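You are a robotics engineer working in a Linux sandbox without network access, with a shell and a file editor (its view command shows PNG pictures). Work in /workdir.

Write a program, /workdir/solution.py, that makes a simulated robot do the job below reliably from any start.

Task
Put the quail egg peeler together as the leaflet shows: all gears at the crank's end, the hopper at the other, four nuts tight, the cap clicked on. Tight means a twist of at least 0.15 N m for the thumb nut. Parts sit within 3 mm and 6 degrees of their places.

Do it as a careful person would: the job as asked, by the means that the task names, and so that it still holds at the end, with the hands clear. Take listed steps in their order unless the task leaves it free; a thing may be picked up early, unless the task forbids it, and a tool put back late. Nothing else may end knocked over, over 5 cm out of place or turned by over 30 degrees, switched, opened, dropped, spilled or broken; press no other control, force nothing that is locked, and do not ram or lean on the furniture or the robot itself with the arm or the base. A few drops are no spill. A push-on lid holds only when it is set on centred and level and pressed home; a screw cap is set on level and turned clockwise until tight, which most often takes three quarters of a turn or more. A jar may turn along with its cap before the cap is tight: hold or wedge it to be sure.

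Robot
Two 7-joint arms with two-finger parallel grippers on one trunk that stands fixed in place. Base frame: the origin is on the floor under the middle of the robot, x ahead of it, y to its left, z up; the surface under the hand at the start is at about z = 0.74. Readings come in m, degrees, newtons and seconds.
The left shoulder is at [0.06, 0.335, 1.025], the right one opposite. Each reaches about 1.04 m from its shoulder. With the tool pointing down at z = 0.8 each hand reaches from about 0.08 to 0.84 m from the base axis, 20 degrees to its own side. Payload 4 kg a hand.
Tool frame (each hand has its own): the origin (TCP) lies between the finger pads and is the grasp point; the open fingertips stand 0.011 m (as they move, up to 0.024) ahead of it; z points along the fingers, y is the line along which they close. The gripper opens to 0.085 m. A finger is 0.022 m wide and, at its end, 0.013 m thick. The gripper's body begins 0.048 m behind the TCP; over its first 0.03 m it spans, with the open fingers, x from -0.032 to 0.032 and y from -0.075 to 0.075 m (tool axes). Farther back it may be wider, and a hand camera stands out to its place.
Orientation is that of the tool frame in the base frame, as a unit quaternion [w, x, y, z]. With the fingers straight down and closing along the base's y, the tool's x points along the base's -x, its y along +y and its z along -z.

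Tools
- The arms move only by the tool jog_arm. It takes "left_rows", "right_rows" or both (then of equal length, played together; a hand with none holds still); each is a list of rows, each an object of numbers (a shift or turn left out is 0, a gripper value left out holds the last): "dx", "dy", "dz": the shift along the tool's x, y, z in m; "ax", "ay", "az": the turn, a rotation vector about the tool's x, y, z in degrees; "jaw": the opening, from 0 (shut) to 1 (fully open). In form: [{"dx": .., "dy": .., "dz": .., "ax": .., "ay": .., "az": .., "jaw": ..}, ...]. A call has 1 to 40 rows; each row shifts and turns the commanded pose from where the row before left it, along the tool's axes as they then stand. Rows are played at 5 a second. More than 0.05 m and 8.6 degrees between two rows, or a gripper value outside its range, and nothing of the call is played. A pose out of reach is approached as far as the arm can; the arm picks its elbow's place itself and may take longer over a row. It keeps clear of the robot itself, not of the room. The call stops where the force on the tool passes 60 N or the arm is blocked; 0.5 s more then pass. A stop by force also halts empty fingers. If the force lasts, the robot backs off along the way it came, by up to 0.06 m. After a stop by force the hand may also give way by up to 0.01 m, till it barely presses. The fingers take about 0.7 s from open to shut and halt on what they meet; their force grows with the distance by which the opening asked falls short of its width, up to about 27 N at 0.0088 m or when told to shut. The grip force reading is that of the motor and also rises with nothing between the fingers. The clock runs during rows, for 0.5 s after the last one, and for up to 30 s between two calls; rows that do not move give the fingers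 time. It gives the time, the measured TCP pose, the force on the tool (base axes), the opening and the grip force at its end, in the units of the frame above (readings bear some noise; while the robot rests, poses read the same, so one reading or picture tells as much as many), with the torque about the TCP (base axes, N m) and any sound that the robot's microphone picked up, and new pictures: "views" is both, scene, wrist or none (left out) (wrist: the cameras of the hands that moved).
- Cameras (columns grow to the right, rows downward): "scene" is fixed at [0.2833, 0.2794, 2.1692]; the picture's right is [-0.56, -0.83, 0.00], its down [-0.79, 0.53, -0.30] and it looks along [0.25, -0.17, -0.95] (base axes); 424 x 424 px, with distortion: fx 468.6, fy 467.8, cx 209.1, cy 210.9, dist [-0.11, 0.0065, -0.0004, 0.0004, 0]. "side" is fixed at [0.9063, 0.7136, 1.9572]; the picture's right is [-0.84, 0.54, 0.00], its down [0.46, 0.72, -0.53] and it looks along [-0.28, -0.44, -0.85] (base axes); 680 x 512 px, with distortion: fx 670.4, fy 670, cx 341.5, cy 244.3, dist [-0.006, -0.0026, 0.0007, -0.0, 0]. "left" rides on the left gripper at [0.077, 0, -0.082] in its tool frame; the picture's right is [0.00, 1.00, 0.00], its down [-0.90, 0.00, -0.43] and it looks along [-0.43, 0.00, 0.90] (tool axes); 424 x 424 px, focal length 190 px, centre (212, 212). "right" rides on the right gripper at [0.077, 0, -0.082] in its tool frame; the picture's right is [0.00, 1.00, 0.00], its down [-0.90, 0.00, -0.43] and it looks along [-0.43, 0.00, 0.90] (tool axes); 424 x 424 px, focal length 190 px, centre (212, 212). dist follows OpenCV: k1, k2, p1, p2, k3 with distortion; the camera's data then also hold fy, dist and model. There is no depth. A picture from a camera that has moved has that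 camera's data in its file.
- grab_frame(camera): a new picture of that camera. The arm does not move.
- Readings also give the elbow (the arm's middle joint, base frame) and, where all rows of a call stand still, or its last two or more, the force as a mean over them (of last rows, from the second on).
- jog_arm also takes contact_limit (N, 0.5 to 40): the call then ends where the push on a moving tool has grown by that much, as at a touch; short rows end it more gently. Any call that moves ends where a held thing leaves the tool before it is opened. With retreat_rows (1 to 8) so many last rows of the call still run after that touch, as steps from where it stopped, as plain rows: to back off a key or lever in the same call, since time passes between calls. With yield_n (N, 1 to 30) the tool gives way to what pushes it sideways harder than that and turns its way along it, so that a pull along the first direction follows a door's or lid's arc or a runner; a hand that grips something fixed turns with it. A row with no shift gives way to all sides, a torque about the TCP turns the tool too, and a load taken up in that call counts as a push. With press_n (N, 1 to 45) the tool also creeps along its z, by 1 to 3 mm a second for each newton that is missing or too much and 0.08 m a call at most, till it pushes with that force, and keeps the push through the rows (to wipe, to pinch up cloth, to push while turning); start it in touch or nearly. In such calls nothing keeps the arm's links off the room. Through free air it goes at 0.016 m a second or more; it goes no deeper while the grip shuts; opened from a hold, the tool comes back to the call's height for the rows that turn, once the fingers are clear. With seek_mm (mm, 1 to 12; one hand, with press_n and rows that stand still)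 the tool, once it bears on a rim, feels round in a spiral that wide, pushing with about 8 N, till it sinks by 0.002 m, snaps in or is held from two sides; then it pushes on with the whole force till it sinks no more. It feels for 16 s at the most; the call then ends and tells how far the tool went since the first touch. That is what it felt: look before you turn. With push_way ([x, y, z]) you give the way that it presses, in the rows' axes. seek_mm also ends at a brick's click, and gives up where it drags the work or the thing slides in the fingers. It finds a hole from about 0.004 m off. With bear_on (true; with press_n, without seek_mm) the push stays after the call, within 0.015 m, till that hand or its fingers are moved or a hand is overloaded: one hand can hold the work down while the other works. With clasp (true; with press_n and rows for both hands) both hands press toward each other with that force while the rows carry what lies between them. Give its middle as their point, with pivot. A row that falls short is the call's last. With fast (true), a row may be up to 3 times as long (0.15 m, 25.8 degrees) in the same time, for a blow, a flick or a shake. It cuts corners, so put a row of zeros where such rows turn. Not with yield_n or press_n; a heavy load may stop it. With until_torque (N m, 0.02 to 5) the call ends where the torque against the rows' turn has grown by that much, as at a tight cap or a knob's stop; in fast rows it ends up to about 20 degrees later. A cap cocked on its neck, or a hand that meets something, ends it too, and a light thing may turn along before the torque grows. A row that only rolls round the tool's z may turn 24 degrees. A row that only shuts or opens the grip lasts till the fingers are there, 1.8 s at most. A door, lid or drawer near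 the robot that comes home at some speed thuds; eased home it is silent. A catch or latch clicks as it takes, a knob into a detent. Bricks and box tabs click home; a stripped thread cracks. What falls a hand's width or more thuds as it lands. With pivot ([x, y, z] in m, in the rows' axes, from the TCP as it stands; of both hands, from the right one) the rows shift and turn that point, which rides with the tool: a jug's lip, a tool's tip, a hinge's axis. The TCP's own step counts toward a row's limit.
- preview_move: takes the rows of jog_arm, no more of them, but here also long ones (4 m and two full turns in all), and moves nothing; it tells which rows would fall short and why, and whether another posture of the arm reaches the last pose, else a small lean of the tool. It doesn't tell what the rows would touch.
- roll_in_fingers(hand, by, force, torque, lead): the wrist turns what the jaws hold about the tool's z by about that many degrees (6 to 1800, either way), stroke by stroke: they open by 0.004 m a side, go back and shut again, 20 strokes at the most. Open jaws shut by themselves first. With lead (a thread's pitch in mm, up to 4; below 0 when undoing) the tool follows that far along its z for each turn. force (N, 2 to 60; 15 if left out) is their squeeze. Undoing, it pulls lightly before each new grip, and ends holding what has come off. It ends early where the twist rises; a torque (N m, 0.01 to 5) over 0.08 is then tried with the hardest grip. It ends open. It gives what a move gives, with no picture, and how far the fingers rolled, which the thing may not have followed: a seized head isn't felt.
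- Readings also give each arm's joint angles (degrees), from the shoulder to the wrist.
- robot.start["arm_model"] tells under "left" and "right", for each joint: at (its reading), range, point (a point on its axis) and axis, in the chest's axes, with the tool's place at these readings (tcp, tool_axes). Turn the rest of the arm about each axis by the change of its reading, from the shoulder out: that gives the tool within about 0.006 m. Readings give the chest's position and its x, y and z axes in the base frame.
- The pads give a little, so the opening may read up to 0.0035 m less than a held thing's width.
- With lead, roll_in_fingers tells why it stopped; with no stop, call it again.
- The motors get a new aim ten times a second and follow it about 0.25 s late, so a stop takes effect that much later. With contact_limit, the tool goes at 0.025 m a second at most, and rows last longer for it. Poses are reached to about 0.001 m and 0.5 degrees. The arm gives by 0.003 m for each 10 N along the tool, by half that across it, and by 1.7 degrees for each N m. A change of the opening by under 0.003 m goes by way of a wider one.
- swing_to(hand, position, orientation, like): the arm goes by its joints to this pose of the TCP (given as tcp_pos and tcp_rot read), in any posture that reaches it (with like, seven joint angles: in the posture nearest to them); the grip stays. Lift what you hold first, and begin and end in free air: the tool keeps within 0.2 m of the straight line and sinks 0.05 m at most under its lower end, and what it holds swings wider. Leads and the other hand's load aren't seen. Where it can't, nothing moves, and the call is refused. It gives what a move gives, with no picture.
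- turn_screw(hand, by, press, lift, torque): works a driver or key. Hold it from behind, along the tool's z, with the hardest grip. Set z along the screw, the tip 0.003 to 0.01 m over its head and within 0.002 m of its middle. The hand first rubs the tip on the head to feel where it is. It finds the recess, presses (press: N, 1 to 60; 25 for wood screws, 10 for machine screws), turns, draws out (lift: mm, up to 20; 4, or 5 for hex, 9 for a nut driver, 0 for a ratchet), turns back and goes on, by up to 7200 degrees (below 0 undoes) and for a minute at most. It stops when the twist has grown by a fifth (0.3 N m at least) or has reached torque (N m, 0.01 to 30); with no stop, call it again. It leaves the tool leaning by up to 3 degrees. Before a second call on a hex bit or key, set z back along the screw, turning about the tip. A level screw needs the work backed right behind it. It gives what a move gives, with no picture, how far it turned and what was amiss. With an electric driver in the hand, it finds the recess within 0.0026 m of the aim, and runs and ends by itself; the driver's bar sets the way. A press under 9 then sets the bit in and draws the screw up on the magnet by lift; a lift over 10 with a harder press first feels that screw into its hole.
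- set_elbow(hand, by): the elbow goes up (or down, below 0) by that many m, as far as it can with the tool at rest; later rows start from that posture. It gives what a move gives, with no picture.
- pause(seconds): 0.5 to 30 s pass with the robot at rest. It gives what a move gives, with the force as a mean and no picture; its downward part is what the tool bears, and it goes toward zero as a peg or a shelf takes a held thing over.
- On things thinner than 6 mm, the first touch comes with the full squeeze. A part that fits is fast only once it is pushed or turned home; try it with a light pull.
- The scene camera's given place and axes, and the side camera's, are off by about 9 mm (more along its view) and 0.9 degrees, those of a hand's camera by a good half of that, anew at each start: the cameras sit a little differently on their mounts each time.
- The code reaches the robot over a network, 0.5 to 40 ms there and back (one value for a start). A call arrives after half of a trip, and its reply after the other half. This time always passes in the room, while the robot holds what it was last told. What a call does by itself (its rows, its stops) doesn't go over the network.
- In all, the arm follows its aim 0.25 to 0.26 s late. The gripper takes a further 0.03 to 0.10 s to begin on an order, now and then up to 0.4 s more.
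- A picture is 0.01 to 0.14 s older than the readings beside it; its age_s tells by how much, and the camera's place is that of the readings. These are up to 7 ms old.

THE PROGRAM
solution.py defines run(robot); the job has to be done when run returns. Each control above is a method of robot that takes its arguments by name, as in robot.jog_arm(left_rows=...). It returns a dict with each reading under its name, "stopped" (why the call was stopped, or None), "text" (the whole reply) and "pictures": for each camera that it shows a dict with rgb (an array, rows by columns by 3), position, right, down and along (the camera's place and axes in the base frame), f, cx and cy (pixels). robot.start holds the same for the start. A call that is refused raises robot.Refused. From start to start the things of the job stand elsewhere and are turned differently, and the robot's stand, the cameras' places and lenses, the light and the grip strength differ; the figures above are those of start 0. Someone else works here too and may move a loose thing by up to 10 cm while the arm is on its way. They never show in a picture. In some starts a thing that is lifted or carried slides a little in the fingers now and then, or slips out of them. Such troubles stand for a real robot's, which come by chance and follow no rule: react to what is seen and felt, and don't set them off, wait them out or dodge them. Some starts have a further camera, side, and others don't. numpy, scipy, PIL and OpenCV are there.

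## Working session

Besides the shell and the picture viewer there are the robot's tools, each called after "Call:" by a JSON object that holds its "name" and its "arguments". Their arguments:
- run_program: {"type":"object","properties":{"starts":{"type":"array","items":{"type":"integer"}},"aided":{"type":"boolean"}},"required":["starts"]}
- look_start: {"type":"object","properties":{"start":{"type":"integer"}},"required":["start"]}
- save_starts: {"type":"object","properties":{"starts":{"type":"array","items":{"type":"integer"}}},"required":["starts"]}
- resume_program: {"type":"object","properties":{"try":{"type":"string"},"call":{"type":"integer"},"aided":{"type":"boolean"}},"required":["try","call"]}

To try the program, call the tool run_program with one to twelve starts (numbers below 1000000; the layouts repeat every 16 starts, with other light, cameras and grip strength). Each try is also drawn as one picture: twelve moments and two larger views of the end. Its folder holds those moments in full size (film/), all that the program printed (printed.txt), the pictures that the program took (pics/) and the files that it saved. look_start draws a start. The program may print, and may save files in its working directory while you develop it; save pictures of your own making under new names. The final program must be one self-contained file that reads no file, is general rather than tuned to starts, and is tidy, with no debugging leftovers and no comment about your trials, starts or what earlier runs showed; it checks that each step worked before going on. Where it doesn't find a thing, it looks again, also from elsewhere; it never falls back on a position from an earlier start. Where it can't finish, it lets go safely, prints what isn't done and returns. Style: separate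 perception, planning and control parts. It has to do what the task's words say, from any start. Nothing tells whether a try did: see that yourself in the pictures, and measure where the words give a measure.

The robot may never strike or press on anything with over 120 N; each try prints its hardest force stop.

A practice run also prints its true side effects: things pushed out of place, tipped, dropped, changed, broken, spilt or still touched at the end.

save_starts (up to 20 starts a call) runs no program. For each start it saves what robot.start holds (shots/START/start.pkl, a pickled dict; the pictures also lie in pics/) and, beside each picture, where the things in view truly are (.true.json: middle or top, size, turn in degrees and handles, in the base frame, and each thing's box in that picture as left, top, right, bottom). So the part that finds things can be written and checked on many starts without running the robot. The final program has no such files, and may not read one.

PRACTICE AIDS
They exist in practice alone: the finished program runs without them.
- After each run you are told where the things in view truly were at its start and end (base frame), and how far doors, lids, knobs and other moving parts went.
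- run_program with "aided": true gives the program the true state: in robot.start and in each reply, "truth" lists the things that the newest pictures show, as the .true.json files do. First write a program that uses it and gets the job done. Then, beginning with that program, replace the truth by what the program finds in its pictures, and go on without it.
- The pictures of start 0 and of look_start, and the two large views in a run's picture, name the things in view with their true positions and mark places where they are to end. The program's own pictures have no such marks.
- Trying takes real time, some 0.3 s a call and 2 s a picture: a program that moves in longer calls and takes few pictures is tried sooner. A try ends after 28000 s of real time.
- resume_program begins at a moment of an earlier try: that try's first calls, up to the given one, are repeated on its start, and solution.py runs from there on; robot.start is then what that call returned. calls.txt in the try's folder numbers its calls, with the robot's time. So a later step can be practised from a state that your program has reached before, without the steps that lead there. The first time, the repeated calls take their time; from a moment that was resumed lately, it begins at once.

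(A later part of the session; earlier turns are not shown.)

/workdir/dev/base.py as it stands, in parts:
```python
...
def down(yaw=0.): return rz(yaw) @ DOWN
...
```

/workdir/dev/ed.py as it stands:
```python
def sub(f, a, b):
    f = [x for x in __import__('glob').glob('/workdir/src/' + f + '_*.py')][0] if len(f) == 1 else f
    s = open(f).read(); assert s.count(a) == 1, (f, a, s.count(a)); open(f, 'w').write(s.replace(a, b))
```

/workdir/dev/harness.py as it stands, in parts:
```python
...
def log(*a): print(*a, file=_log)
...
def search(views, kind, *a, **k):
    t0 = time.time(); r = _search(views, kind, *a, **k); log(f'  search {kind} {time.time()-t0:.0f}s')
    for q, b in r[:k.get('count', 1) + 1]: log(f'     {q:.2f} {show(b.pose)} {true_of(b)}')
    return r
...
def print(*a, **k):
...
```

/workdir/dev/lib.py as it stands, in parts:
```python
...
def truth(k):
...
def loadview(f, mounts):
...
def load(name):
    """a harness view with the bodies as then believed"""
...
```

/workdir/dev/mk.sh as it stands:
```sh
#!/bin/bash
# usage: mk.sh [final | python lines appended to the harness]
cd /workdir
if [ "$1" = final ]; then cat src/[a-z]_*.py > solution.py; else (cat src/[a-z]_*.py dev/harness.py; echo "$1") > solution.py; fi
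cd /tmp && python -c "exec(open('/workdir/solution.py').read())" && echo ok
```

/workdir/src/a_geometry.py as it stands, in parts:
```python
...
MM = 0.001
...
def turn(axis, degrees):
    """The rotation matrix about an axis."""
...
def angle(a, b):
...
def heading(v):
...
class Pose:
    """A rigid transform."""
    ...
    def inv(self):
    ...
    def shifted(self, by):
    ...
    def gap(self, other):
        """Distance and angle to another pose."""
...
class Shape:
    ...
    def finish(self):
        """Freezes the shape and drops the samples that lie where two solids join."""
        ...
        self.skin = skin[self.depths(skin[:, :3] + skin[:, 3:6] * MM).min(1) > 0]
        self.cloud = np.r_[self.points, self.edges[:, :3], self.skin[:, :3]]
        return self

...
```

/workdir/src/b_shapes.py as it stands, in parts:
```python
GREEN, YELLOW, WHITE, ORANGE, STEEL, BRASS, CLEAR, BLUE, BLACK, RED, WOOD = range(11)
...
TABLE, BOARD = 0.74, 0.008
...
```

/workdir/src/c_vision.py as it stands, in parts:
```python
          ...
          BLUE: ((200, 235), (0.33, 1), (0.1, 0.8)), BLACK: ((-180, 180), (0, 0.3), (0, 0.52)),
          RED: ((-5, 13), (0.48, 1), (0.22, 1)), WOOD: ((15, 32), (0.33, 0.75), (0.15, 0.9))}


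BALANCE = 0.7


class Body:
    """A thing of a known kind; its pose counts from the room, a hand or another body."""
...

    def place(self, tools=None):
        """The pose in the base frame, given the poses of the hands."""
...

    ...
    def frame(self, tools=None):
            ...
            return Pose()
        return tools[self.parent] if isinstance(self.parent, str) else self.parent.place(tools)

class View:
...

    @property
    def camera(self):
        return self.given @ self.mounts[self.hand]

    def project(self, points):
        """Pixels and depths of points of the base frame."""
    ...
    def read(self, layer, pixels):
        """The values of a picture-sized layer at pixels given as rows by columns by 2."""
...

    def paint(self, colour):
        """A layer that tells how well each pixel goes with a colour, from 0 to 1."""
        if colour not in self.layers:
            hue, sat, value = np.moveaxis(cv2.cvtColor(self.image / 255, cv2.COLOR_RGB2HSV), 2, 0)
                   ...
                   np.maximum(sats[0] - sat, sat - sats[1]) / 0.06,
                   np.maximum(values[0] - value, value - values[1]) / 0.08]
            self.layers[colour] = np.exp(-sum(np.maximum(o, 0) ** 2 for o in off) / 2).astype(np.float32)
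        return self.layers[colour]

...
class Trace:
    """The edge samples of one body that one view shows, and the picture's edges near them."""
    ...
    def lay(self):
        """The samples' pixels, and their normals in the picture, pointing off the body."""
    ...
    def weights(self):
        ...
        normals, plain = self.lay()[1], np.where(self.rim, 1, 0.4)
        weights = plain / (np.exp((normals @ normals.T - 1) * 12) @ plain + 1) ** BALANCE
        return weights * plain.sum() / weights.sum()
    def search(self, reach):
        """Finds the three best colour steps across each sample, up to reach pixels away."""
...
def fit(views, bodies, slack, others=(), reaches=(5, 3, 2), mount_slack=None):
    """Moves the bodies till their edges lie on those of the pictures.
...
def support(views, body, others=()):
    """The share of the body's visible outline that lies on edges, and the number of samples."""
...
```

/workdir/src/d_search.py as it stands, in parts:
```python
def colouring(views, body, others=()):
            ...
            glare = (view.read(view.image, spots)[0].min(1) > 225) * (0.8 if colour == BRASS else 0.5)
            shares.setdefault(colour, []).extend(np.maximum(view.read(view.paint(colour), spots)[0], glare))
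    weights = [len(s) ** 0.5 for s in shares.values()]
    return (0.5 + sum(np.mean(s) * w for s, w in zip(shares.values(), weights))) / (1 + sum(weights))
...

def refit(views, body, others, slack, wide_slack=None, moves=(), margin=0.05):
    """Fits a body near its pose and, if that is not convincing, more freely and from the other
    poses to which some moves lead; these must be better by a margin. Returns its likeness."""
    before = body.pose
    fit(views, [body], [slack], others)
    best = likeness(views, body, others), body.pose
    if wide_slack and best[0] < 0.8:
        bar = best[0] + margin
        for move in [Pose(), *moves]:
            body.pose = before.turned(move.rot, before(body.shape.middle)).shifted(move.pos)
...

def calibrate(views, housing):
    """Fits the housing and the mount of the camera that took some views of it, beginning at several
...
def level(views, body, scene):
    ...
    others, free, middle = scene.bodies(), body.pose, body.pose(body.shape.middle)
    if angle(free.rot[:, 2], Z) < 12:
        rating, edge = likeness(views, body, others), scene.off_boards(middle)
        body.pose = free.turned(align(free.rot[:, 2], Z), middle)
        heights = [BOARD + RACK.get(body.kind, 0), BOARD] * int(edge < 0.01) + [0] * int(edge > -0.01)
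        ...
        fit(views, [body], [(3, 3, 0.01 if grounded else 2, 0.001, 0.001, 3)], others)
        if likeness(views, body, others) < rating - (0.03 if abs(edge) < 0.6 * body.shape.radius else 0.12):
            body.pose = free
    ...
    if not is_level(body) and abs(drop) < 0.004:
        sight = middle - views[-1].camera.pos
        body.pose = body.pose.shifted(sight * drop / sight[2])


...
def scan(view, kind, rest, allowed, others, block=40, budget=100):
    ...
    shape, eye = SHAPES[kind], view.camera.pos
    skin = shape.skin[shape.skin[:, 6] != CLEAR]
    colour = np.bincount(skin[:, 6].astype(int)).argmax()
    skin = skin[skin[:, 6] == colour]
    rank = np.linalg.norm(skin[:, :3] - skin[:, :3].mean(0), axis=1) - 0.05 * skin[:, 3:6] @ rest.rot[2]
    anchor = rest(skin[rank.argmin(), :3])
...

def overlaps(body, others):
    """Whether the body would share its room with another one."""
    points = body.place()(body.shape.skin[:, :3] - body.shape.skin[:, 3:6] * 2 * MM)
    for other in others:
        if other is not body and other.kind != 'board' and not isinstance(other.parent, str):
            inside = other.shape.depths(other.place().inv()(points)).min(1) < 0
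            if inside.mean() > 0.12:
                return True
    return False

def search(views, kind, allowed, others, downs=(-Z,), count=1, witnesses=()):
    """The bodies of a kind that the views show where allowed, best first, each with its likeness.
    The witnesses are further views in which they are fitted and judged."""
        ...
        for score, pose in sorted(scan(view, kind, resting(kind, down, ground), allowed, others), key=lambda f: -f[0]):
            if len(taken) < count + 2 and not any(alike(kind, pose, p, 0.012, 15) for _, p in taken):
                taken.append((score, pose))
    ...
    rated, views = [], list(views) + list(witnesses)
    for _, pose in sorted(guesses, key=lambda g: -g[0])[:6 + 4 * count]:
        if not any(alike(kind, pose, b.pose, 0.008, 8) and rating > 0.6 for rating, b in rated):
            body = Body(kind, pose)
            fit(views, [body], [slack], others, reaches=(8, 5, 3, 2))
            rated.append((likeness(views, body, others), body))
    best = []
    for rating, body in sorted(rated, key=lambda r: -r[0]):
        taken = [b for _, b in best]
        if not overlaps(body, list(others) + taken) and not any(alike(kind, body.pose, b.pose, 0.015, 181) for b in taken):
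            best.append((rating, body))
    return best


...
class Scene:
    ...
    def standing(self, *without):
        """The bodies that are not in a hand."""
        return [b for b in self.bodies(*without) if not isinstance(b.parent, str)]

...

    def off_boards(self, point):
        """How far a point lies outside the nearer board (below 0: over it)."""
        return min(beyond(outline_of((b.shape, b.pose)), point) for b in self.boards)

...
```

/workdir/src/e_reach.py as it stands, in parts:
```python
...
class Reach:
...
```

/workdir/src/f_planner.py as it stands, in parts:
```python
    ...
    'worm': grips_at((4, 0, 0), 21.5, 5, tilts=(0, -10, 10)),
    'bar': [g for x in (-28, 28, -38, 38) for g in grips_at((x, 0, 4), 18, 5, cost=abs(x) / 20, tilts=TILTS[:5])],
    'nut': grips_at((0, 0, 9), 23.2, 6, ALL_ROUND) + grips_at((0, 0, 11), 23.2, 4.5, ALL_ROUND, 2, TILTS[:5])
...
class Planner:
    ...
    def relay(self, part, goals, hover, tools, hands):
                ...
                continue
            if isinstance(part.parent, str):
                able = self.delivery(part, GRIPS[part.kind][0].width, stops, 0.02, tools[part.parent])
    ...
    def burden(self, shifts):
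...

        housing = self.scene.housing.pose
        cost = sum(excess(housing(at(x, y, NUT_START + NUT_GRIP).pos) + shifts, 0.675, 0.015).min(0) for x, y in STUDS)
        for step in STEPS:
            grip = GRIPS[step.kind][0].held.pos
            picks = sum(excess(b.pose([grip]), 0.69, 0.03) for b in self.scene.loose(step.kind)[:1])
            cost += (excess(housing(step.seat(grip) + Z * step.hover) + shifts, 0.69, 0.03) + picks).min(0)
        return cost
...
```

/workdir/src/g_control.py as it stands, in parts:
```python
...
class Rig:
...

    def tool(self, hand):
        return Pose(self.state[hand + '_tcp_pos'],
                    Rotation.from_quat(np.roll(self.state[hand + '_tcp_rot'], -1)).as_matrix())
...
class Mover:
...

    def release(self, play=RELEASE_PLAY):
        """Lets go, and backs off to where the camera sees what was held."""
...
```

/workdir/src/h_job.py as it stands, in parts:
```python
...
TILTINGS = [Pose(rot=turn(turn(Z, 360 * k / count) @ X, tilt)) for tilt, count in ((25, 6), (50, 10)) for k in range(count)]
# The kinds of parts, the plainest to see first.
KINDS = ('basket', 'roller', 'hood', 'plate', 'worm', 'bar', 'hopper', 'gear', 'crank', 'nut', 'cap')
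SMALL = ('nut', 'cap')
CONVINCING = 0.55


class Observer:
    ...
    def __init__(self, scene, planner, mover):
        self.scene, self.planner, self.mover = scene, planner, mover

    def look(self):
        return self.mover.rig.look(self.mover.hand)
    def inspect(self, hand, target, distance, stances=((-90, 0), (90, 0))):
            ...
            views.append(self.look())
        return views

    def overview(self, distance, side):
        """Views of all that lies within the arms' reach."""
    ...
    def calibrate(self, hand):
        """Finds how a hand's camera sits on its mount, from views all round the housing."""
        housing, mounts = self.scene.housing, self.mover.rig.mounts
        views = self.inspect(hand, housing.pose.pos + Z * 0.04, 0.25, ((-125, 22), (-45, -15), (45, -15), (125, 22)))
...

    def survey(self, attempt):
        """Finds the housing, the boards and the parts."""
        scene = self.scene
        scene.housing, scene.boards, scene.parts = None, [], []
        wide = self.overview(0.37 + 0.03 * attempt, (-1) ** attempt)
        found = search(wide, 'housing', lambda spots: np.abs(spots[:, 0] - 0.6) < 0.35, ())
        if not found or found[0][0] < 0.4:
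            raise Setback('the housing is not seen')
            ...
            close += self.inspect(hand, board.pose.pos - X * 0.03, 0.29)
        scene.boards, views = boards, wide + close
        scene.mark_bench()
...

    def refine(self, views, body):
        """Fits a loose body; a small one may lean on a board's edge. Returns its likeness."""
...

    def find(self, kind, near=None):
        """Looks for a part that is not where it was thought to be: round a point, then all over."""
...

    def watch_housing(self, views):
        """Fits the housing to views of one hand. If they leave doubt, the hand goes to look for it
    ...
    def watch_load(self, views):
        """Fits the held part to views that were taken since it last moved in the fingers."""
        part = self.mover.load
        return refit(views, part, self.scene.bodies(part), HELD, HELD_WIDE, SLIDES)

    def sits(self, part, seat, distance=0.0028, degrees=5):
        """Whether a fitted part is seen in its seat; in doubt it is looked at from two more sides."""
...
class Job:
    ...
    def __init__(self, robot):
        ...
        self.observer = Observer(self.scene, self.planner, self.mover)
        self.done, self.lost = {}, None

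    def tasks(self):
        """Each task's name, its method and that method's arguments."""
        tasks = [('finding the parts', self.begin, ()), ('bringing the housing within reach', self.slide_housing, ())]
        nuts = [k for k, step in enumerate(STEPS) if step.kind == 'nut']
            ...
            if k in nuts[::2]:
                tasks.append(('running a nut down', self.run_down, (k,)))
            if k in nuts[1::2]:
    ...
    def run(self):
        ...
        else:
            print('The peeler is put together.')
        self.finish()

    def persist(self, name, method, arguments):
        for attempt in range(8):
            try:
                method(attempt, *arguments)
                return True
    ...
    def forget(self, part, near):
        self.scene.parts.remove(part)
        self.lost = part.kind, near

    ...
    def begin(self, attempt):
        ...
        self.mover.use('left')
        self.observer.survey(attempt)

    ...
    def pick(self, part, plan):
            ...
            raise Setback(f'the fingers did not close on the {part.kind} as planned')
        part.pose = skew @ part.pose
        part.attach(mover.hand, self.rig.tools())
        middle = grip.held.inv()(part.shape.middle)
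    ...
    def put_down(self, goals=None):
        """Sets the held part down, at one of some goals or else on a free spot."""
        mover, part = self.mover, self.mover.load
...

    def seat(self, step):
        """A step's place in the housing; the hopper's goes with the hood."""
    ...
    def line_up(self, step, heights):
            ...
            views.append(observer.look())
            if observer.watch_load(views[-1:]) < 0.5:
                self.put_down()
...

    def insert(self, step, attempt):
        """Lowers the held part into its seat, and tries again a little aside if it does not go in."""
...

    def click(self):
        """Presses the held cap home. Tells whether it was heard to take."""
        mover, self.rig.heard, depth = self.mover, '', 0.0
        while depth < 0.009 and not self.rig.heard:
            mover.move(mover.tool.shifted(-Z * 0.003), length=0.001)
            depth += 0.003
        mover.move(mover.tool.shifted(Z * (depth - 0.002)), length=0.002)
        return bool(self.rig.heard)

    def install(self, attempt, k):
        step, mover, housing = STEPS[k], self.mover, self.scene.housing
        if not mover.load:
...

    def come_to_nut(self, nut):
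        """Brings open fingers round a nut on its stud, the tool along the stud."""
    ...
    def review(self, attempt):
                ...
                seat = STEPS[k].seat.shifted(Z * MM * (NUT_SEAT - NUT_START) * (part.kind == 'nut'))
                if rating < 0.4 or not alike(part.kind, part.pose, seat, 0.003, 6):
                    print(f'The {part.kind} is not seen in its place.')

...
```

```bash
cd /workdir && cp -r src dev/src_019b && cat > /tmp/e.py <<'E'
exec(open('dev/ed.py').read())
# --- vision
sub('c', '''          RED: ((-5, 13), (0.48, 1), (0.22, 1)), WOOD: ((15, 32), (0.33, 0.75), (0.15, 0.9))}


BALANCE = 0.7

''', '''          RED: ((-5, 13), (0.48, 1), (0.22, 1)), WOOD: ((15, 32), (0.33, 0.75), (0.15, 0.9))}
# The ratings from which a sighting is worth a closer look, is taken for true, and leaves no doubt.
POSSIBLE, CONVINCING, SURE = 0.4, 0.55, 0.68

''')
sub('c', "@ plain + 1) ** BALANCE", "@ plain + 1) ** 0.7")
sub('c', '''    def paint(self, colour):
        """A layer that tells how well each pixel goes with a colour, from 0 to 1."""
        if colour not in self.layers:''', '''    def paint(self, colour, shaded=False):
        """A layer that tells how well each pixel goes with a colour, from 0 to 1."""
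        if (colour, shaded) not in self.layers:''')
sub('c', '''np.maximum(values[0] - value, value - values[1]) / 0.08]
            self.layers[colour] = np.exp(-sum(np.maximum(o, 0) ** 2 for o in off) / 2).astype(np.float32)
        return self.layers[colour]''', '''np.maximum(values[0] * (0.5 if shaded else 1) - value, value - values[1]) / 0.08]
            self.layers[colour, shaded] = np.exp(-sum(np.maximum(o, 0) ** 2 for o in off) / 2).astype(np.float32)
        return self.layers[colour, shaded]''')
sub('c', '''            shares.setdefault(colour, []).extend(np.maximum(view.read(view.paint(colour), spots)[0], glare))''',
'''            paint = view.paint(colour, shaded=body.held)
            shares.setdefault(colour, []).extend(np.maximum(view.read(paint, spots)[0], glare))''')
sub('c', '''    def place(self, tools=None):''', '''    @property
    def held(self):
        return isinstance(self.parent, str)

    def place(self, tools=None):''')
sub('c', "return tools[self.parent] if isinstance(self.parent, str) else", "return tools[self.parent] if self.held else")
sub('c', '''def refit(views, body, others, slack, wide_slack=None, moves=(), margin=0.05):
    """Fits a body near its pose and, if that is not convincing, more freely and from the other
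    poses to which some moves lead; these must be better by a margin. Returns its likeness."""
    before = body.pose
    fit(views, [body], [slack], others)
    best = likeness(views, body, others), body.pose
    if wide_slack and best[0] < 0.8:
        bar = best[0] + margin
''', '''def bleeding(views, body, others=()):
    """The share of the body's silhouette beyond which its colour goes on, as it does on a patch of something else."""
    shares = []
    for view in views:
        trace, (points, colours) = Trace(view, body, others), view.skin(body, others)
        points = points[colours == body.shape.colour]
        if trace.rim.sum() >= 3 and len(points) >= 3:
            pixels, normals = trace.lay()
            inner, outer = (view.read(view.image, spots[None])[0] + 8 for spots in (
                view.project(body.place(view.tools)(points))[0], (pixels + normals * 3.5)[trace.rim]))
            inner, outer = (rgb / rgb.sum(1, keepdims=True) for rgb in (inner, outer))
            shares.extend(np.exp(-((outer - np.median(inner, 0)) ** 2).sum(1) / 0.03 ** 2 / 2))
    return np.mean(shares) if shares else 0.0


def merit(views, body, others=()):
    """The likeness of a loose body, lessened where it does not stand out from what is round it."""
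    return likeness(views, body, others) * (1 - np.clip(bleeding(views, body, others) - 0.3, 0, 0.6))


def refit(views, body, others, slack, wide_slack=None, moves=(), margin=0.05, least=0.0):
    """Fits a body near its pose and, if that is not convincing, more freely and from the other poses to
    which some moves lead; these must be better by a margin and reach a least likeness. Returns its likeness."""
    before = body.pose
    fit(views, [body], [slack], others)
    best = likeness(views, body, others), body.pose
    if wide_slack and best[0] < 0.8:
        bar = max(best[0] + margin, least)
''')
sub('a', '''        self.cloud = np.r_[''', '''        self.colour = np.bincount(self.skin[self.skin[:, 6] != CLEAR, 6].astype(int)).argmax()
        self.cloud = np.r_[''')
# --- search
sub('d', 'def calibrate(views, housing):', 'def fit_mount(views, housing):')
sub('d', '''    if angle(free.rot[:, 2], Z) < 12:
        rating, edge = likeness(views, body, others), scene.off_boards(middle)
''', '''    if angle(free.rot[:, 2], Z) < (25 if body.kind == 'bar' else 12):
        rating, edge = likeness(views, body, others), scene.off_boards(middle)
        astride = abs(edge) < 0.6 * body.shape.radius and np.ptp(np.sign(scene.off_boards(free(body.shape.points))))
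''')
sub('d', "rating - (0.03 if abs(edge) < 0.6 * body.shape.radius else 0.12):", "rating - (0.03 if astride else 0.12):")
sub('d', '''        sight = middle - views[-1].camera.pos
        body.pose = body.pose.shifted(sight * drop / sight[2])
''', '''        rating, sight = likeness(views, body, others), middle - views[-1].camera.pos
        body.pose = free.shifted(sight * drop / sight[2])
        if likeness(views, body, others) < rating - 0.04:
            body.pose = free
''')
sub('d', '''    skin = shape.skin[shape.skin[:, 6] != CLEAR]
    colour = np.bincount(skin[:, 6].astype(int)).argmax()
    skin = skin[skin[:, 6] == colour]
''', '''    skin = shape.skin[shape.skin[:, 6] == shape.colour]
''')
sub('d', "view.paint(colour)\n    upright", "view.paint(shape.colour)\n    upright")
sub('d', "other.kind != 'board' and not isinstance(other.parent, str):", "other.kind != 'board' and not other.held:")
sub('d', "if not isinstance(b.parent, str)]", "if not b.held]")
sub('d', "if len(taken) < count + 2 and", "if len(taken) < 2 * count + 4 and")
sub('d', '''    for _, pose in sorted(guesses, key=lambda g: -g[0])[:6 + 4 * count]:
        if not any(alike(kind, pose, b.pose, 0.008, 8) and rating > 0.6 for rating, b in rated):
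            body = Body(kind, pose)
            fit(views, [body], [slack], others, reaches=(8, 5, 3, 2))
            rated.append((likeness(views, body, others), body))
    best = []
    for rating, body in sorted(rated, key=lambda r: -r[0]):
        taken = [b for _, b in best]
        if not overlaps(body, list(others) + taken) and not any(alike(kind, body.pose, b.pose, 0.015, 181) for b in taken):
            best.append((rating, body))
    return best
''', '''    for _, pose in sorted(guesses, key=lambda g: -g[0]):
        body, plain = Body(kind, pose), [b for rating, b in rated if rating > 0.77]
        if len(rated) >= (3 + count if len(plain) >= count else 10 + 5 * count):
            break
        if not (coincides(body, plain) or any(alike(kind, pose, b.pose, 0.008, 8) and r > 0.6 for r, b in rated)):
            fit(views, [body], [slack], others, reaches=(8, 5, 3, 2))
            rated.append((merit(views, body, others), body))
    best = []
    for rating, body in sorted(rated, key=lambda r: -r[0]):
        if not coincides(body, list(others) + [b for _, b in best]):
            best.append((rating, body))
    return best
''')
sub('d', '''def overlaps(body, others):
    """Whether the body would share its room with another one."""''', '''def coincides(body, others):
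    """Whether the body would share its room with another one."""''')
sub('d', '''            if inside.mean() > 0.12:
''', '''            if inside.mean() > 0.12 or (other.kind == body.kind and alike(body.kind, body.pose, other.place(), 0.015, 181)):
''')
sub('d', "each with its likeness.", "each with its merit.")
sub('d', '''    def off_boards(self, point):
        """How far a point lies outside the nearer board (below 0: over it)."""
        return min(beyond(outline_of((b.shape, b.pose)), point) for b in self.boards)''',
'''    def off_boards(self, points):
        """How far points lie outside the nearer board (below 0: over it)."""
        return np.min([beyond(outline_of((b.shape, b.pose)), points) for b in self.boards], axis=0)''')
sub('f', "if isinstance(part.parent, str):", "if part.held:")
sub('f', '''    'bar': [g for x in (-28, 28, -38, 38) for g in grips_at((x, 0, 4), 18, 5, cost=abs(x) / 20, tilts=TILTS[:5])],''',
'''    'bar': [g for x in (-28, 28, -38, 38) for depth, cost in ((5, 0), (2.5, 6))
            for g in grips_at((x, 0, 4), 18, depth, cost=cost + abs(x) / 20, tilts=TILTS[:5])],''')
E
python /tmp/e.py && cat > dev/t22.py <<'E'
# offline benchmark of the survey's search
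exec(open('/workdir/dev/lib.py').read())
def survey_of(run):
    S=pickle.load(open(f'/workdir/dev/sv_{run}.pkl','rb')); mounts={k:Pose(*m) for k,m in S['m'].items()}
    V=[loadview(f'/workdir/runs/{n}.pkl',mounts) for n in S['files']]
    sc=Scene(); sc.housing=Body('housing',Pose(*S['h'])); sc.boards=[Body('board',Pose(*b)) for b in S['b']]; sc.mark_bench()
    return V,sc
def label(b,T):
    return any(t.kind==b.kind and np.linalg.norm(t.pose(t.shape.middle)-b.pose(b.shape.middle))<0.007 and (b.kind in SMALL or alike(b.kind,t.pose,b.pose,0.007,25)) for t in T)
if __name__=='__main__':
  for run in sys.argv[1:]:
    V,sc=survey_of(run); T=truth(int(run.split('start')[1])); wide=V[:4]; views=wide+V[8:10]+V[14:16]; around=V[4:8]+V[10:14]; t0=time.time(); txt=''
    for kind in KINDS:
        count=sum(s.kind==kind for s in STEPS); scanned=views+around if kind in SMALL else views if kind=='bar' else wide
        found=search(scanned,kind,lambda s:beyond(sc.bench,s)<0.05,sc.bodies(),count=count,witnesses=[v for v in views if v not in scanned])
        txt+=f' {kind}'+''.join(f" {r*100:.0f}{'+' if label(b,T) else ''}" for r,b in found[:count+1])
        sc.parts+=[b for r,b in found[:count] if r>.55]
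    print(run,txt,f'{time.time()-t0:.0f}s',flush=True)
E
export OMP_NUM_THREADS=1; (python dev/t22.py 019_start34 019_start39 019_start42 019_start35 > /tmp/o1 2>&1 &  python dev/t22.py 018_start29 018_start24 019_start43 014_start2 > /tmp/o2 2>&1; wait); cat /tmp/o1 /tmp/o2
```

```text
019_start34 basket  0.86+ 0.55 5s
019_start34 roller  0.81+ 0.81+ 7s
019_start34 hood  0.88+ 0.47 0.44 0.41 14s
019_start34 plate  0.89+ 0.86+ 0.37 0.18 15s
019_start34 worm  0.88+ 0.46 0.39 0.37 10s
019_start34 bar  0.89+ 0.89+ 0.66 0.58 0.54 10s
019_start34 hopper  0.79+ 0.16 0.13 2s
019_start34 gear  0.85+ 0.31 0.26 0.16 5s
019_start34 crank  0.91+ 0.32 6s
019_start34 nut  0.91+ 0.89+ 0.87 0.60 0.52 0.50 0.47 10s
019_start34 cap  0.80 0.19 4s
019_start39 basket  0.82+ 0.36 6s
019_start39 roller  0.81+ 0.79+ 0.19 4s
019_start39 hood  0.79+ 0.37 0.35 0.34 10s
019_start39 plate  0.87+ 0.87+ 0.39 0.37 0.35 11s
019_start39 worm  0.83+ 0.54 0.51 0.43 8s
019_start39 bar  0.92+ 0.61 0.54 0.51 0.51 8s
019_start39 hopper  0.66+ 0.17 1s
019_start39 gear  0.79+ 0.44 0.42 0.39 4s
019_start39 crank  0.86+ 4s
019_start39 nut  0.90+ 0.90+ 0.89+ 0.59 0.53 0.50 0.35 15s
019_start39 cap  0.81 0.62 0.26 11s
019_start42 basket  0.88+ 5s
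019_start42 roller  0.82+ 0.80+ 0.35 0.19 8s
019_start42 hood  0.88+ 0.46 0.43 0.41 17s
019_start42 plate  0.89+ 0.86+ 0.57 0.42 0.15 17s
019_start42 worm  0.88+ 0.69 0.50 0.38 13s
019_start42 bar  0.90+ 0.88+ 0.56 0.52 0.47 8s
019_start42 hopper  0.66+ 0.37 0.24 0.21 3s
019_start42 gear  0.79+ 0.54 0.38 0.37 4s
019_start42 crank  0.92+ 0.55 0.46 0.46 9s
019_start42 nut  0.90+ 0.87 0.73+ 0.64 0.63+ 0.60 0.53 13s
019_start42 cap  0.83 0.54 7s
019_start35 basket  0.84+ 0.49 0.27 0.25 9s
019_start35 roller  0.79+ 0.77+ 10s
019_start35 hood  0.83+ 0.44 0.34 0.33 17s
019_start35 plate  0.86+ 0.75+ 0.47 0.27 18s
019_start35 worm  0.80+ 0.49 0.43 0.35 18s
019_start35 bar  0.86+ 0.85+ 0.48 0.48 0.47 18s
019_start35 hopper  0.69+ 2s
019_start35 gear  0.81+ 0.48 0.34 7s
019_start35 crank  0.78+ 0.41 0.40 10s
019_start35 nut  0.92+ 0.91+ 0.90 0.85+ 0.52 17s
019_start35 cap  0.77 0.34 10s
018_start29 basket  0.71+ 0.27 5s
018_start29 roller  0.80+ 0.77+ 0.14 6s
018_start29 hood  0.85+ 0.41 0.39 14s
018_start29 plate  0.86+ 0.84+ 0.50 0.50 0.40 15s
018_start29 worm  0.82+ 0.71 0.37 0.33 12s
018_start29 bar  0.86+ 0.85+ 0.62 0.62 0.60 11s
018_start29 hopper  0.75+ 0.17 0.15 3s
018_start29 gear  0.80+ 0.42 0.34 0.26 5s
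018_start29 crank  0.60+ 4s
018_start29 nut  0.84+ 0.81+ 0.81+ 0.63 0.59 0.48 12s
018_start29 cap  0.76 5s
018_start24 basket  0.89+ 0.34 0.23 4s
018_start24 roller  0.80+ 0.79+ 4s
018_start24 hood  0.89+ 0.46 0.43 0.40 8s
018_start24 plate  0.87+ 0.83+ 0.53 0.51 0.47 9s
018_start24 worm  0.79+ 0.65 0.58 0.41 7s
018_start24 bar  0.85+ 0.84+ 0.61 0.56 0.56 8s
018_start24 hopper  0.80+ 0.20 0.16 2s
018_start24 gear  0.83+ 0.47 0.42 0.24 5s
018_start24 crank  0.94+ 0.31 4s
018_start24 nut  0.87+ 0.85 0.78+ 0.76+ 0.69 0.64 0.50 9s
018_start24 cap  0.82 0.45 0.27 0.22 9s
019_start43 basket  0.85+ 0.33 5s
019_start43 roller  0.80+ 0.78+ 6s
019_start43 hood  0.88+ 0.37 0.37 0.35 15s
019_start43 plate  0.82+ 0.77+ 0.41 15s
019_start43 worm  0.80+ 0.44 0.30 0.21 12s
019_start43 bar  0.88+ 0.87+ 0.48 0.45 0.42 12s
019_start43 hopper  0.72+ 0.18 0.10 2s
019_start43 gear  0.81+ 0.20 0.10 4s
019_start43 crank  0.82+ 0.20 0.18 4s
019_start43 nut  0.82+ 0.81+ 0.80 0.73+ 0.53 0.52 0.46 12s
019_start43 cap  0.84 0.17 8s
014_start2 basket  0.79+ 0.32 4s
014_start2 roller  0.78+ 0.78+ 7s
014_start2 hood  0.88+ 0.43 0.41 0.39 15s
014_start2 plate  0.89+ 0.84+ 0.46 0.15 14s
014_start2 worm  0.79+ 0.48 0.33 0.28 12s
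014_start2 bar  0.85+ 0.85+ 0.40 0.39 0.38 14s
014_start2 hopper  0.77+ 0.25 0.23 3s
014_start2 gear  0.82+ 0.28 0.27 0.25 5s
014_start2 crank  0.71+ 8s
014_start2 nut  0.90+ 0.85+ 0.80 0.61 0.60 0.54 0.49 12s
014_start2 cap  0.79 7sTraceback (most recent call last):
  File "/tmp/e.py", line 24, in <module>
    sub('c', '''            shares.setdefault(colour, []).extend(np.maximum(view.read(view.paint(colour), spots)[0], glare))''',
    ~~~^^^^^^^^^^^^^^^^^^^^^^^^^^^^^^^^^^^^^^^^^^^^^^^^^^^^^^^^^^^^^^^^^^^^^^^^^^^^^^^^^^^^^^^^^^^^^^^^^^^^^^^^^^^^^^^^^^^^^^^^^
    '''            paint = view.paint(colour, shaded=body.held)
    ^^^^^^^^^^^^^^^^^^^^^^^^^^^^^^^^^^^^^^^^^^^^^^^^^^^^^^^^^^^
                shares.setdefault(colour, []).extend(np.maximum(view.read(paint, spots)[0], glare))''')
                ^^^^^^^^^^^^^^^^^^^^^^^^^^^^^^^^^^^^^^^^^^^^^^^^^^^^^^^^^^^^^^^^^^^^^^^^^^^^^^^^^^^^^^^
  File "<string>", line 3, in sub
AssertionError: ('/workdir/src/c_vision.py', '            shares.setdefault(colour, []).extend(np.maximum(view.read(view.paint(colour), spots)[0], glare))', 0)
```

```bash
cd /workdir && cp dev/src_019b/*.py src/ && grep -n "shares.setdefault" src/c_vision.py | cat -A | cut -c1-170; python - <<'E'
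s=open('/tmp/e.py').read()
s=s.replace("""'''            shares.setdefault(colour, []).extend(np.maximum(view.read(view.paint(colour), spots)[0], glare))''',
'''            paint = view.paint(colour, shaded=body.held)
            shares.setdefault(colour, []).extend(np.maximum(view.read(paint, spots)[0], glare))''')""","""'view.read(view.paint(colour), spots)[0], glare', 'view.read(view.paint(colour, body.held), spots)[0], glare')""")
open('/tmp/e.py','w').write(s)
E
python /tmp/e.py; echo rc $?
```

```text
rc 1Traceback (most recent call last):
  File "/tmp/e.py", line 24, in <module>
    sub('c', 'view.read(view.paint(colour), spots)[0], glare', 'view.read(view.paint(colour, body.held), spots)[0], glare')
    ~~~^^^^^^^^^^^^^^^^^^^^^^^^^^^^^^^^^^^^^^^^^^^^^^^^^^^^^^^^^^^^^^^^^^^^^^^^^^^^^^^^^^^^^^^^^^^^^^^^^^^^^^^^^^^^^^^^^^^^
  File "<string>", line 3, in sub
AssertionError: ('/workdir/src/c_vision.py', 'view.read(view.paint(colour), spots)[0], glare', 0)
```

```bash
cd /workdir && ls -la dev/src_019b dev/src_019b/* | head -30; grep -n -A14 "^def colouring" src/c_vision.py; wc -l src/*.py
```

```text
-rw-r--r-- 1 agent agent 12225 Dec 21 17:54 dev/src_019b/a_geometry.py
-rw-r--r-- 1 agent agent  6233 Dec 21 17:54 dev/src_019b/b_shapes.py
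-rw-r--r-- 1 agent agent 11916 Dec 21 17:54 dev/src_019b/c_vision.py
-rw-r--r-- 1 agent agent 14764 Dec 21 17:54 dev/src_019b/d_search.py
-rw-r--r-- 1 agent agent  3428 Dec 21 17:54 dev/src_019b/e_reach.py
-rw-r--r-- 1 agent agent 15308 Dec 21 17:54 dev/src_019b/f_planner.py
-rw-r--r-- 1 agent agent  8609 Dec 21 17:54 dev/src_019b/g_control.py
-rw-r--r-- 1 agent agent 23197 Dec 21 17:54 dev/src_019b/h_job.py

dev/src_019b:
total 112
drwxr-xr-x 2 agent agent  4096 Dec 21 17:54 .
drwxr-xr-x 3 agent agent  4096 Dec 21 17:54 ..
-rw-r--r-- 1 agent agent 12225 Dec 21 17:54 a_geometry.py
-rw-r--r-- 1 agent agent  6233 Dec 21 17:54 b_shapes.py
-rw-r--r-- 1 agent agent 11916 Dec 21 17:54 c_vision.py
-rw-r--r-- 1 agent agent 14764 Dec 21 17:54 d_search.py
-rw-r--r-- 1 agent agent  3428 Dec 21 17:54 e_reach.py
-rw-r--r-- 1 agent agent 15308 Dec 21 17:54 f_planner.py
-rw-r--r-- 1 agent agent  8609 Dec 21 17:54 g_control.py
-rw-r--r-- 1 agent agent 23197 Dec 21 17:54 h_job.py
  262 src/a_geometry.py
  162 src/b_shapes.py
  221 src/c_vision.py
  286 src/d_search.py
   63 src/e_reach.py
  264 src/f_planner.py
  202 src/g_control.py
  470 src/h_job.py
 1930 total
```

```bash
cd /workdir && cp dev/src_019b/*.py src/ && cat > dev/ed.py <<'E'
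import glob as _g
_S = {f: open(f).read() for f in _g.glob('/workdir/src/*.py') + ['/workdir/dev/harness.py']}
def sub(*args):
    a, b = args[-2:]
    hits = [f for f in _S for _ in range(_S[f].count(a))]
    if len(hits) > 1: hits = [f for f in hits if 'harness' not in f]
    assert len(hits) == 1, (a[:200], hits); _S[hits[0]] = _S[hits[0]].replace(a, b)
def between(start, end, new):
    """replaces the text from start up to (not including) end"""
    hits = [f for f in _S for _ in range(_S[f].count(start))]; assert len(hits) == 1, (start, hits)
    s = _S[hits[0]]; i = s.index(start); j = s.index(end, i + 1) if end else len(s); _S[hits[0]] = s[:i] + new + s[j:]
def save():
    for f, s in _S.items(): open(f, 'w').write(s)
    print('saved')
E
echo "save()" >> /tmp/e.py; python /tmp/e.py; cat > dev/t22.py <<'E'
# offline benchmark of the survey's search
exec(open('/workdir/dev/lib.py').read())
def survey_of(run):
    S=pickle.load(open(f'/workdir/dev/sv_{run}.pkl','rb')); mounts={k:Pose(*m) for k,m in S['m'].items()}
    V=[loadview(f'/workdir/runs/{n}.pkl',mounts) for n in S['files']]
    sc=Scene(); sc.housing=Body('housing',Pose(*S['h'])); sc.boards=[Body('board',Pose(*b)) for b in S['b']]; sc.mark_bench()
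    return V,sc
def label(b,T):
    return any(t.kind==b.kind and np.linalg.norm(t.pose(t.shape.middle)-b.pose(b.shape.middle))<0.007 and (b.kind in SMALL or alike(b.kind,t.pose,b.pose,0.007,25)) for t in T)
if __name__=='__main__':
  for run in sys.argv[1:]:
    V,sc=survey_of(run); T=truth(int(run.split('start')[1])); wide=V[:4]; views=wide+V[8:10]+V[14:16]; around=V[4:8]+V[10:14]; t0=time.time(); txt=''
    for kind in KINDS:
        count=sum(s.kind==kind for s in STEPS); scanned=views+around if kind in SMALL else views if kind=='bar' else wide
        found=search(scanned,kind,lambda s:beyond(sc.bench,s)<0.05,sc.bodies(),count=count,witnesses=[v for v in views if v not in scanned])
        txt+=f' {kind}'+''.join(f" {r*100:.0f}{'+' if label(b,T) else ''}" for r,b in found[:count+1])
        sc.parts+=[b for r,b in found[:count] if r>.55]
    print(run,txt,f'{time.time()-t0:.0f}s',flush=True)
E
```

```text
saved
```

```bash
cd /workdir && export OMP_NUM_THREADS=1; grep -c "def merit" src/d_search.py && { python dev/t22.py 019_start34 019_start39 019_start42 > /tmp/o1 2>&1 &  python dev/t22.py 018_start29 018_start24 014_start2 > /tmp/o2 2>&1; wait; cat /tmp/o1 /tmp/o2; }
```

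```text
1
019_start34  basket 86+ 53 roller 81+ 81+ hood 88+ 40 plate 89+ 86+ 39 worm 88+ 39 bar 89+ 89+ 53 hopper 79+ 15 gear 82+ crank 91+ 31 nut 90+ 87 86+ 77+ 50 cap 79 12 116s
019_start39  basket 82+ 29 roller 81+ 79+ 16 hood 79+ 32 plate 87+ 87+ 18 worm 83+ 35 bar 92+ 91+ 31 hopper 66+ 10 gear 79+ 34 crank 86+ nut 91+ 90+ 90+ 57 34 cap 72 26 116s
019_start42  basket 88+ 35 roller 82+ 80+ 28 hood 88+ 41 plate 88+ 83+ 34 worm 88+ 56 bar 90+ 88+ 48 hopper 66+ 34 gear 76+ 46 crank 92+ 55 nut 91+ 87 73+ 64+ 47 cap 80 28 106s
018_start29  basket 71+ 25 roller 80+ 77+ 13 hood 85+ 34 plate 86+ 83+ 37 worm 82+ 32 bar 86+ 85+ 57 hopper 75+ 14 gear 80+ 19 crank 60+ 19 nut 87+ 83+ 80+ 67 48 cap 53 141s
018_start24  basket 89+ 23 roller 80+ 79+ hood 89+ 42 plate 86+ 83+ 47 worm 79+ 57 bar 85+ 84+ 55 hopper 80+ 18 gear 78+ 29 crank 93+ 25 nut 84 83+ 82+ 74+ 55 cap 79 10 107s
014_start2  basket 79+ roller 78+ 78+ hood 88+ 37 plate 89+ 84+ 46 worm 79+ 30 bar 86+ 85+ 21 hopper 77+ 22 gear 81+ 25 crank 71+ 25 nut 87+ 81+ 80 77+ 48 cap 81 95s
```

```bash
cd /workdir && cat > /tmp/e.py <<'E'
exec(open('dev/ed.py').read())
sub('''            inner, outer = (rgb / rgb.sum(1, keepdims=True) for rgb in (inner, outer))
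            shares.extend(np.exp(-((outer - np.median(inner, 0)) ** 2).sum(1) / 0.03 ** 2 / 2))''',
'''            inner, outer = (np.c_[rgb / rgb.sum(1, keepdims=True) / 0.03, np.log(rgb.sum(1)) / 0.45]
                            for rgb in (inner, outer))
            shares.extend(np.exp(-((outer - np.median(inner, 0)) ** 2).sum(1) / 2))''')
sub("bleeding(views, body, others) - 0.3, 0, 0.6)", "bleeding(views, body, others) - 0.25, 0, 0.6)")
sub("SMALL = ('nut', 'cap')\nCONVINCING = 0.55\n", "SMALL = ('nut', 'cap')\n")
between('''        housing, mounts = self.scene.housing, self.mover.rig.mounts''', '''        return views

    def survey''', '''        housing = self.scene.housing
        views = self.inspect(hand, housing.pose.pos + Z * 0.04, 0.25, ((-125, 22), (-45, -15), (45, -15), (125, 22)))
        if fit_mount(views, housing) < 0.62:
            self.mover.rig.mounts[hand] = Pose()
            raise Setback('the pictures of the housing do not agree')
''')
between('''        scene.boards, views = boards, wide + close''', '''    def refine(self''', '''        scene.boards = boards
        scene.mark_bench()
        doubts = self.spot_parts(wide, close, around)
        shafts = scene.loose('roller') + scene.loose('worm')
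        scene.rack = min(boards, key=lambda b: sum(b.pose.gap(s.pose)[0] for s in shafts))
        for kind, hints in doubts.items():
            while len(scene.loose(kind)) < COUNTS[kind]:
                self.find(kind, hints)
        scene.mark_bench()

    def spot_parts(self, wide, close, around):
        """Enters the parts that are surely seen. Returns, for each kind, the places where more may lie."""
        scene, views, doubts = self.scene, wide + close, {}
        for kind, count in COUNTS.items():
            scanned = views + around if kind in SMALL else views if kind == 'bar' else wide
            found = search(scanned, kind, lambda spots: beyond(scene.bench, spots) < 0.05, scene.bodies(), count,
                           witnesses=[v for v in views if v not in scanned])
            scene.parts += [part for rating, part in found[:count] if rating > SURE]
            doubts[kind] = [part.pose.pos for rating, part in found[:count + 2]
                            if rating > POSSIBLE and part not in scene.parts]
        for board in scene.boards:
            fit(views, [board], [(5, 5, 0.01, 0.01, 0.01, 2)], scene.bodies())
        for part in scene.parts:
            self.refine(views, part)
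        return doubts

''')
between('''    def find(self, kind, near=None):''', '''    def watch_housing''', '''    def find(self, kind, hints=()):
        """Looks for one more part of a kind: at some likely places first, then all over."""
        scene, best = self.scene, (0.5, None)
        hints = [h for h in hints if all(np.linalg.norm(h - b.pose.pos) > 0.015 for b in scene.loose(kind))]
        middles = [b.pose.pos for b in [scene.housing] + scene.boards]
        start = hints[0] if hints else self.mover.tool.pos
        tour = sorted([(spot + X * x, 0.24) for spot in middles for x in (-0.1, 0.07)] + [(spot, 0.33) for spot in middles],
                      key=lambda stop: (stop[1], np.linalg.norm(stop[0] - start)))
        for k, (spot, distance) in enumerate([(hint, 0.23) for hint in hints] + tour):
            target = np.array([*spot[:2], TABLE])
            views = self.inspect(self.planner.driver(target + Z * 0.15, self.mover.costs()), target, distance)
            for rating, part in search(views, kind, lambda spots: beyond(scene.bench, spots) < 0.15, scene.bodies())[:3]:
                if rating > POSSIBLE:
                    self.refine(views, part)
                    best = max(best, (merit(views, part, scene.bodies()), part), key=by_score)
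            if best[0] > (0.6 if k == len(hints) - 1 else SURE):
                break
        if best[1] is None:
            raise Setback(f'no {kind} is seen')
        scene.parts.append(best[1])

''')
sub('''KINDS = ('basket', 'roller', 'hood', 'plate', 'worm', 'bar', 'hopper', 'gear', 'crank', 'nut', 'cap')
''', '''KINDS = ('basket', 'roller', 'hood', 'plate', 'worm', 'bar', 'hopper', 'gear', 'crank', 'nut', 'cap')
COUNTS = {kind: sum(step.kind == kind for step in STEPS) for kind in KINDS}
''')
sub("def search(views, kind, allowed, others, downs=(-Z,), count=1, witnesses=()):", "def search(views, kind, allowed, others, count=1, witnesses=(), downs=(-Z,)):")
sub('''        part = self.mover.load
        return refit(views, part, self.scene.bodies(part), HELD, HELD_WIDE, SLIDES)''',
'''        part = self.mover.load
        others = self.scene.bodies(part)
        margin = 0.04 + 3 / max(support(views, part, others)[1], 15)  # few samples are easily fitted to anything
        return refit(views, part, others, HELD, HELD_WIDE, SLIDES, margin, least=0.62)''')
sub("self.lost = part.kind, near", "self.lost = part.kind, [near]")
sub("self.done, self.lost = {}, None", "self.done, self.lost, self.origin = {}, None, None")
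sub('''        part.pose = skew @ part.pose
''', '''        self.origin = part.pose if is_level(part) and clearance(part.shape, part.pose, [self.scene.housing]) > 0.01 else None
        part.pose = skew @ part.pose
''')
between('''        """Sets the held part down, at one of some goals or else on a free spot."""''', '''    def seat(self''', '''        """Sets the held part down: at one of some goals, or else on a free spot or where it was taken."""
        mover, part = self.mover, self.mover.load
        if not part:
            return
        spots = itertools.chain(itertools.islice(self.planner.spots(part, mover.tool.pos), 30), filter(None, [self.origin]))
        for options in [goals] if goals else (variants(part.kind, spot) for spot in spots):
            for lift in np.outer((0, 0.003, 0.007), Z):  # fingertips that reach below the part meet the ground first
                goal = self.planner.delivery(part, mover.width, [o.shifted(lift) for o in options], 0.02, mover.tool)
                if goal:
                    mover.travel((goal @ part.pose.inv()).shifted(Z * 0.02))
                    mover.feel(mover.tool.shifted(-Z * 0.024), 5)
                    part.parent, part.pose = None, goal.shifted(-lift)
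                    mover.release()
                    return
        raise Setback(f'there is no place to put the {part.kind} down')

''')
sub("if observer.watch_load(views[-1:]) < 0.5:", "if observer.watch_load(views[-1:]) < POSSIBLE:")
between('''    def insert(self, step, attempt):''', '''    def come_to_nut''', '''    def insert(self, step):
        """Lowers the held part into its seat, and tries again a little aside if it does not go in."""
        mover, part = self.mover, self.mover.load
        high = CEILING - lowest(part.shape, self.scene.housing.pose @ step.seat)
        for count, (ahead, aside) in enumerate(((0, 0), (0, 0), (1.2, 0), (-1.2, 0), (0, 1.2), (0, -1.2))):
            goal = self.line_up(step, (step.hover,) if count else (high, step.hover))
            goal = goal.shifted(turn(Z, heading(goal.rot[:, 0]))[:, :2] @ (ahead, aside) * MM)
            above = goal.shifted(Z * step.hover)
            if mover.tool.gap(above)[0] > 0.01:
                mover.travel(above)
            mover.settle(above, 0.0008)
            self.rig.heard = ''
            mover.feel(goal.shifted(-Z * 0.003), 5)
            enough = goal.pos[2] + STOPS_SHORT.get(step.kind, 0.0025)
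            if mover.tool.pos[2] > enough and not self.rig.clicked:
                mover.seek()
            if self.rig.clicked if step.kind == 'cap' else False:
                return
            if mover.tool.pos[2] < enough and (step.kind != 'cap' or mover.click()):
                return
            mover.move(above, length=0.01)
        self.put_down()
        raise Setback(f'the {step.kind} does not go into its place')

    def install(self, attempt, k):
        step, mover, housing = STEPS[k], self.mover, self.scene.housing
        if not mover.load:
            self.fetch(k)
        part = mover.load
        self.insert(step)
        held = housing.pose.inv() @ part.place(self.rig.tools())
        seat = min(variants(step.kind, self.seat(step)), key=lambda v: v.gap(held)[1])
        part.parent, part.pose = housing, Pose((*held.pos[:2], seat.pos[2]), seat.rot)
        mover.release(0.005 if step.kind == 'worm' else RELEASE_PLAY)
        if not self.observer.sits(part, seat, *LOOSE_FITS.get(step.kind, (0.0028, 5))):
            part.parent, part.pose = None, part.place()
            raise Setback(f'the {step.kind} does not sit in its place')
        self.done[k] = part

''')
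sub('''            if self.rig.clicked if step.kind == 'cap' else False:
                return
            if mover.tool.pos[2] < enough and (step.kind != 'cap' or mover.click()):
                return
''', '''            deep = mover.tool.pos[2] < enough
            if (self.rig.clicked or (deep and mover.click())) if step.kind == 'cap' else deep:
                return
''')
sub("def sits(self, part, seat, distance=0.0028, degrees=5):", "def sits(self, part, seat, distance, degrees):")
sub('''# The kinds of parts, the plainest''', '''# How far above their seats some parts are when first felt, and how loosely some lie till they are held down.
STOPS_SHORT = {'worm': 0.008, 'cap': 0.0065}
LOOSE_FITS = {'bar': (0.004, 14), 'crank': (0.0035, 8), 'cap': (0.004, 14)}
# The kinds of parts, the plainest''')
sub('''    def tool(self, hand):
        return Pose(self.state''', '''    @property
    def clicked(self):
        return 'snap' in self.heard or 'click' in self.heard

    def tool(self, hand):
        return Pose(self.state''')
sub('''    def release(self, play=RELEASE_PLAY):''', '''    def click(self):
        """Presses the load down, harder and harder. Tells whether it was heard to take."""
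        start = self.tool
        for _ in range(4):
            self.move(self.tool.shifted(-Z * 0.003), length=0.001)
            if self.rig.clicked:
                break
        self.move(start, length=0.002)
        return self.rig.clicked

    def release(self, play=RELEASE_PLAY):''')
sub("for q, b in r[:k.get('count', 1) + 1]:", "for q, b in r[:(a[2] if len(a) > 2 else 1) + 1]:")
save()
E
python /tmp/e.py; grep -n "steps(self.tool" src/g_control.py | head -3
```

```text
saved
120:        return self.play(steps(self.tool, poses, length) + [STILL], **options)
153:            legs = [steps(self.tool, up, 0.035), middle, steps(across[-1], down, 0.025)]
198:        self.play(steps(self.tool, [clear], 0.015) + steps(clear, [back], 0.025) + [STILL] * 2)
```

```bash
cd /workdir && cat > /tmp/e.py <<'E'
exec(open('dev/ed.py').read())
between('''        start = self.tool
        for _ in range(4):''', '''        return self.rig.clicked

    def release''', '''        depth = 0.0
        while depth < 0.011 and not self.rig.clicked:
            self.move(self.tool.shifted(-Z * 0.003), length=0.001)
            depth += 0.003
        self.move(self.tool.shifted(Z * (depth - 0.002)), length=0.002)
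''')
sub("for attempt in range(8):\n            try:\n                method(attempt, *arguments)", "for _ in range(8):\n            try:\n                method(*arguments)")
for name in ('begin', 'slide_housing', 'review'): sub(f'def {name}(self, attempt):', f'def {name}(self):')
for name in ('install', 'run_down', 'tighten'): sub(f'def {name}(self, attempt, k):', f'def {name}(self, k):')
sub("self.observer.survey(attempt)", "self.observer.survey()")
sub('''    def survey(self, attempt):
        """Finds the housing, the boards and the parts."""
        scene = self.scene
''', '''    def survey(self):
        """Finds the housing, the boards and the parts; each time from other places."""
        scene, count = self.scene, next(self.surveys)
''')
sub("self.overview(0.37 + 0.03 * attempt, (-1) ** attempt)", "self.overview(0.37 + 0.03 * (count % 3), (-1) ** count)")
sub('''        self.scene, self.planner, self.mover = scene, planner, mover
''', '''        self.scene, self.planner, self.mover = scene, planner, mover
        self.surveys = itertools.count()
''')
sub("found[0][0] < 0.4:", "found[0][0] < POSSIBLE:")
sub('''        else:
            print('The peeler is put together.')
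        self.finish()''', '''        else:
            print('Not seen in place: ' + ', '.join(self.doubts) if self.doubts else 'The peeler is put together.')
        self.finish()''')
sub("self.done, self.lost, self.origin = {}, None, None", "self.done, self.doubts, self.lost, self.origin = {}, [], None, None")
sub('''                if rating < 0.4 or not alike(part.kind, part.pose, seat, 0.003, 6):
                    print(f'The {part.kind} is not seen in its place.')''', '''                if rating < POSSIBLE or not alike(part.kind, part.pose, seat, 0.003, 6):
                    self.doubts.append(part.kind)''')
sub("self.surveys = itertools.count()", "self.surveys = 0")
sub("scene, count = self.scene, next(self.surveys)\n", "scene, count = self.scene, self.surveys\n        self.surveys += 1\n")
save()
E
python /tmp/e.py && dev/mk.sh
```

```text
saved
ok
```

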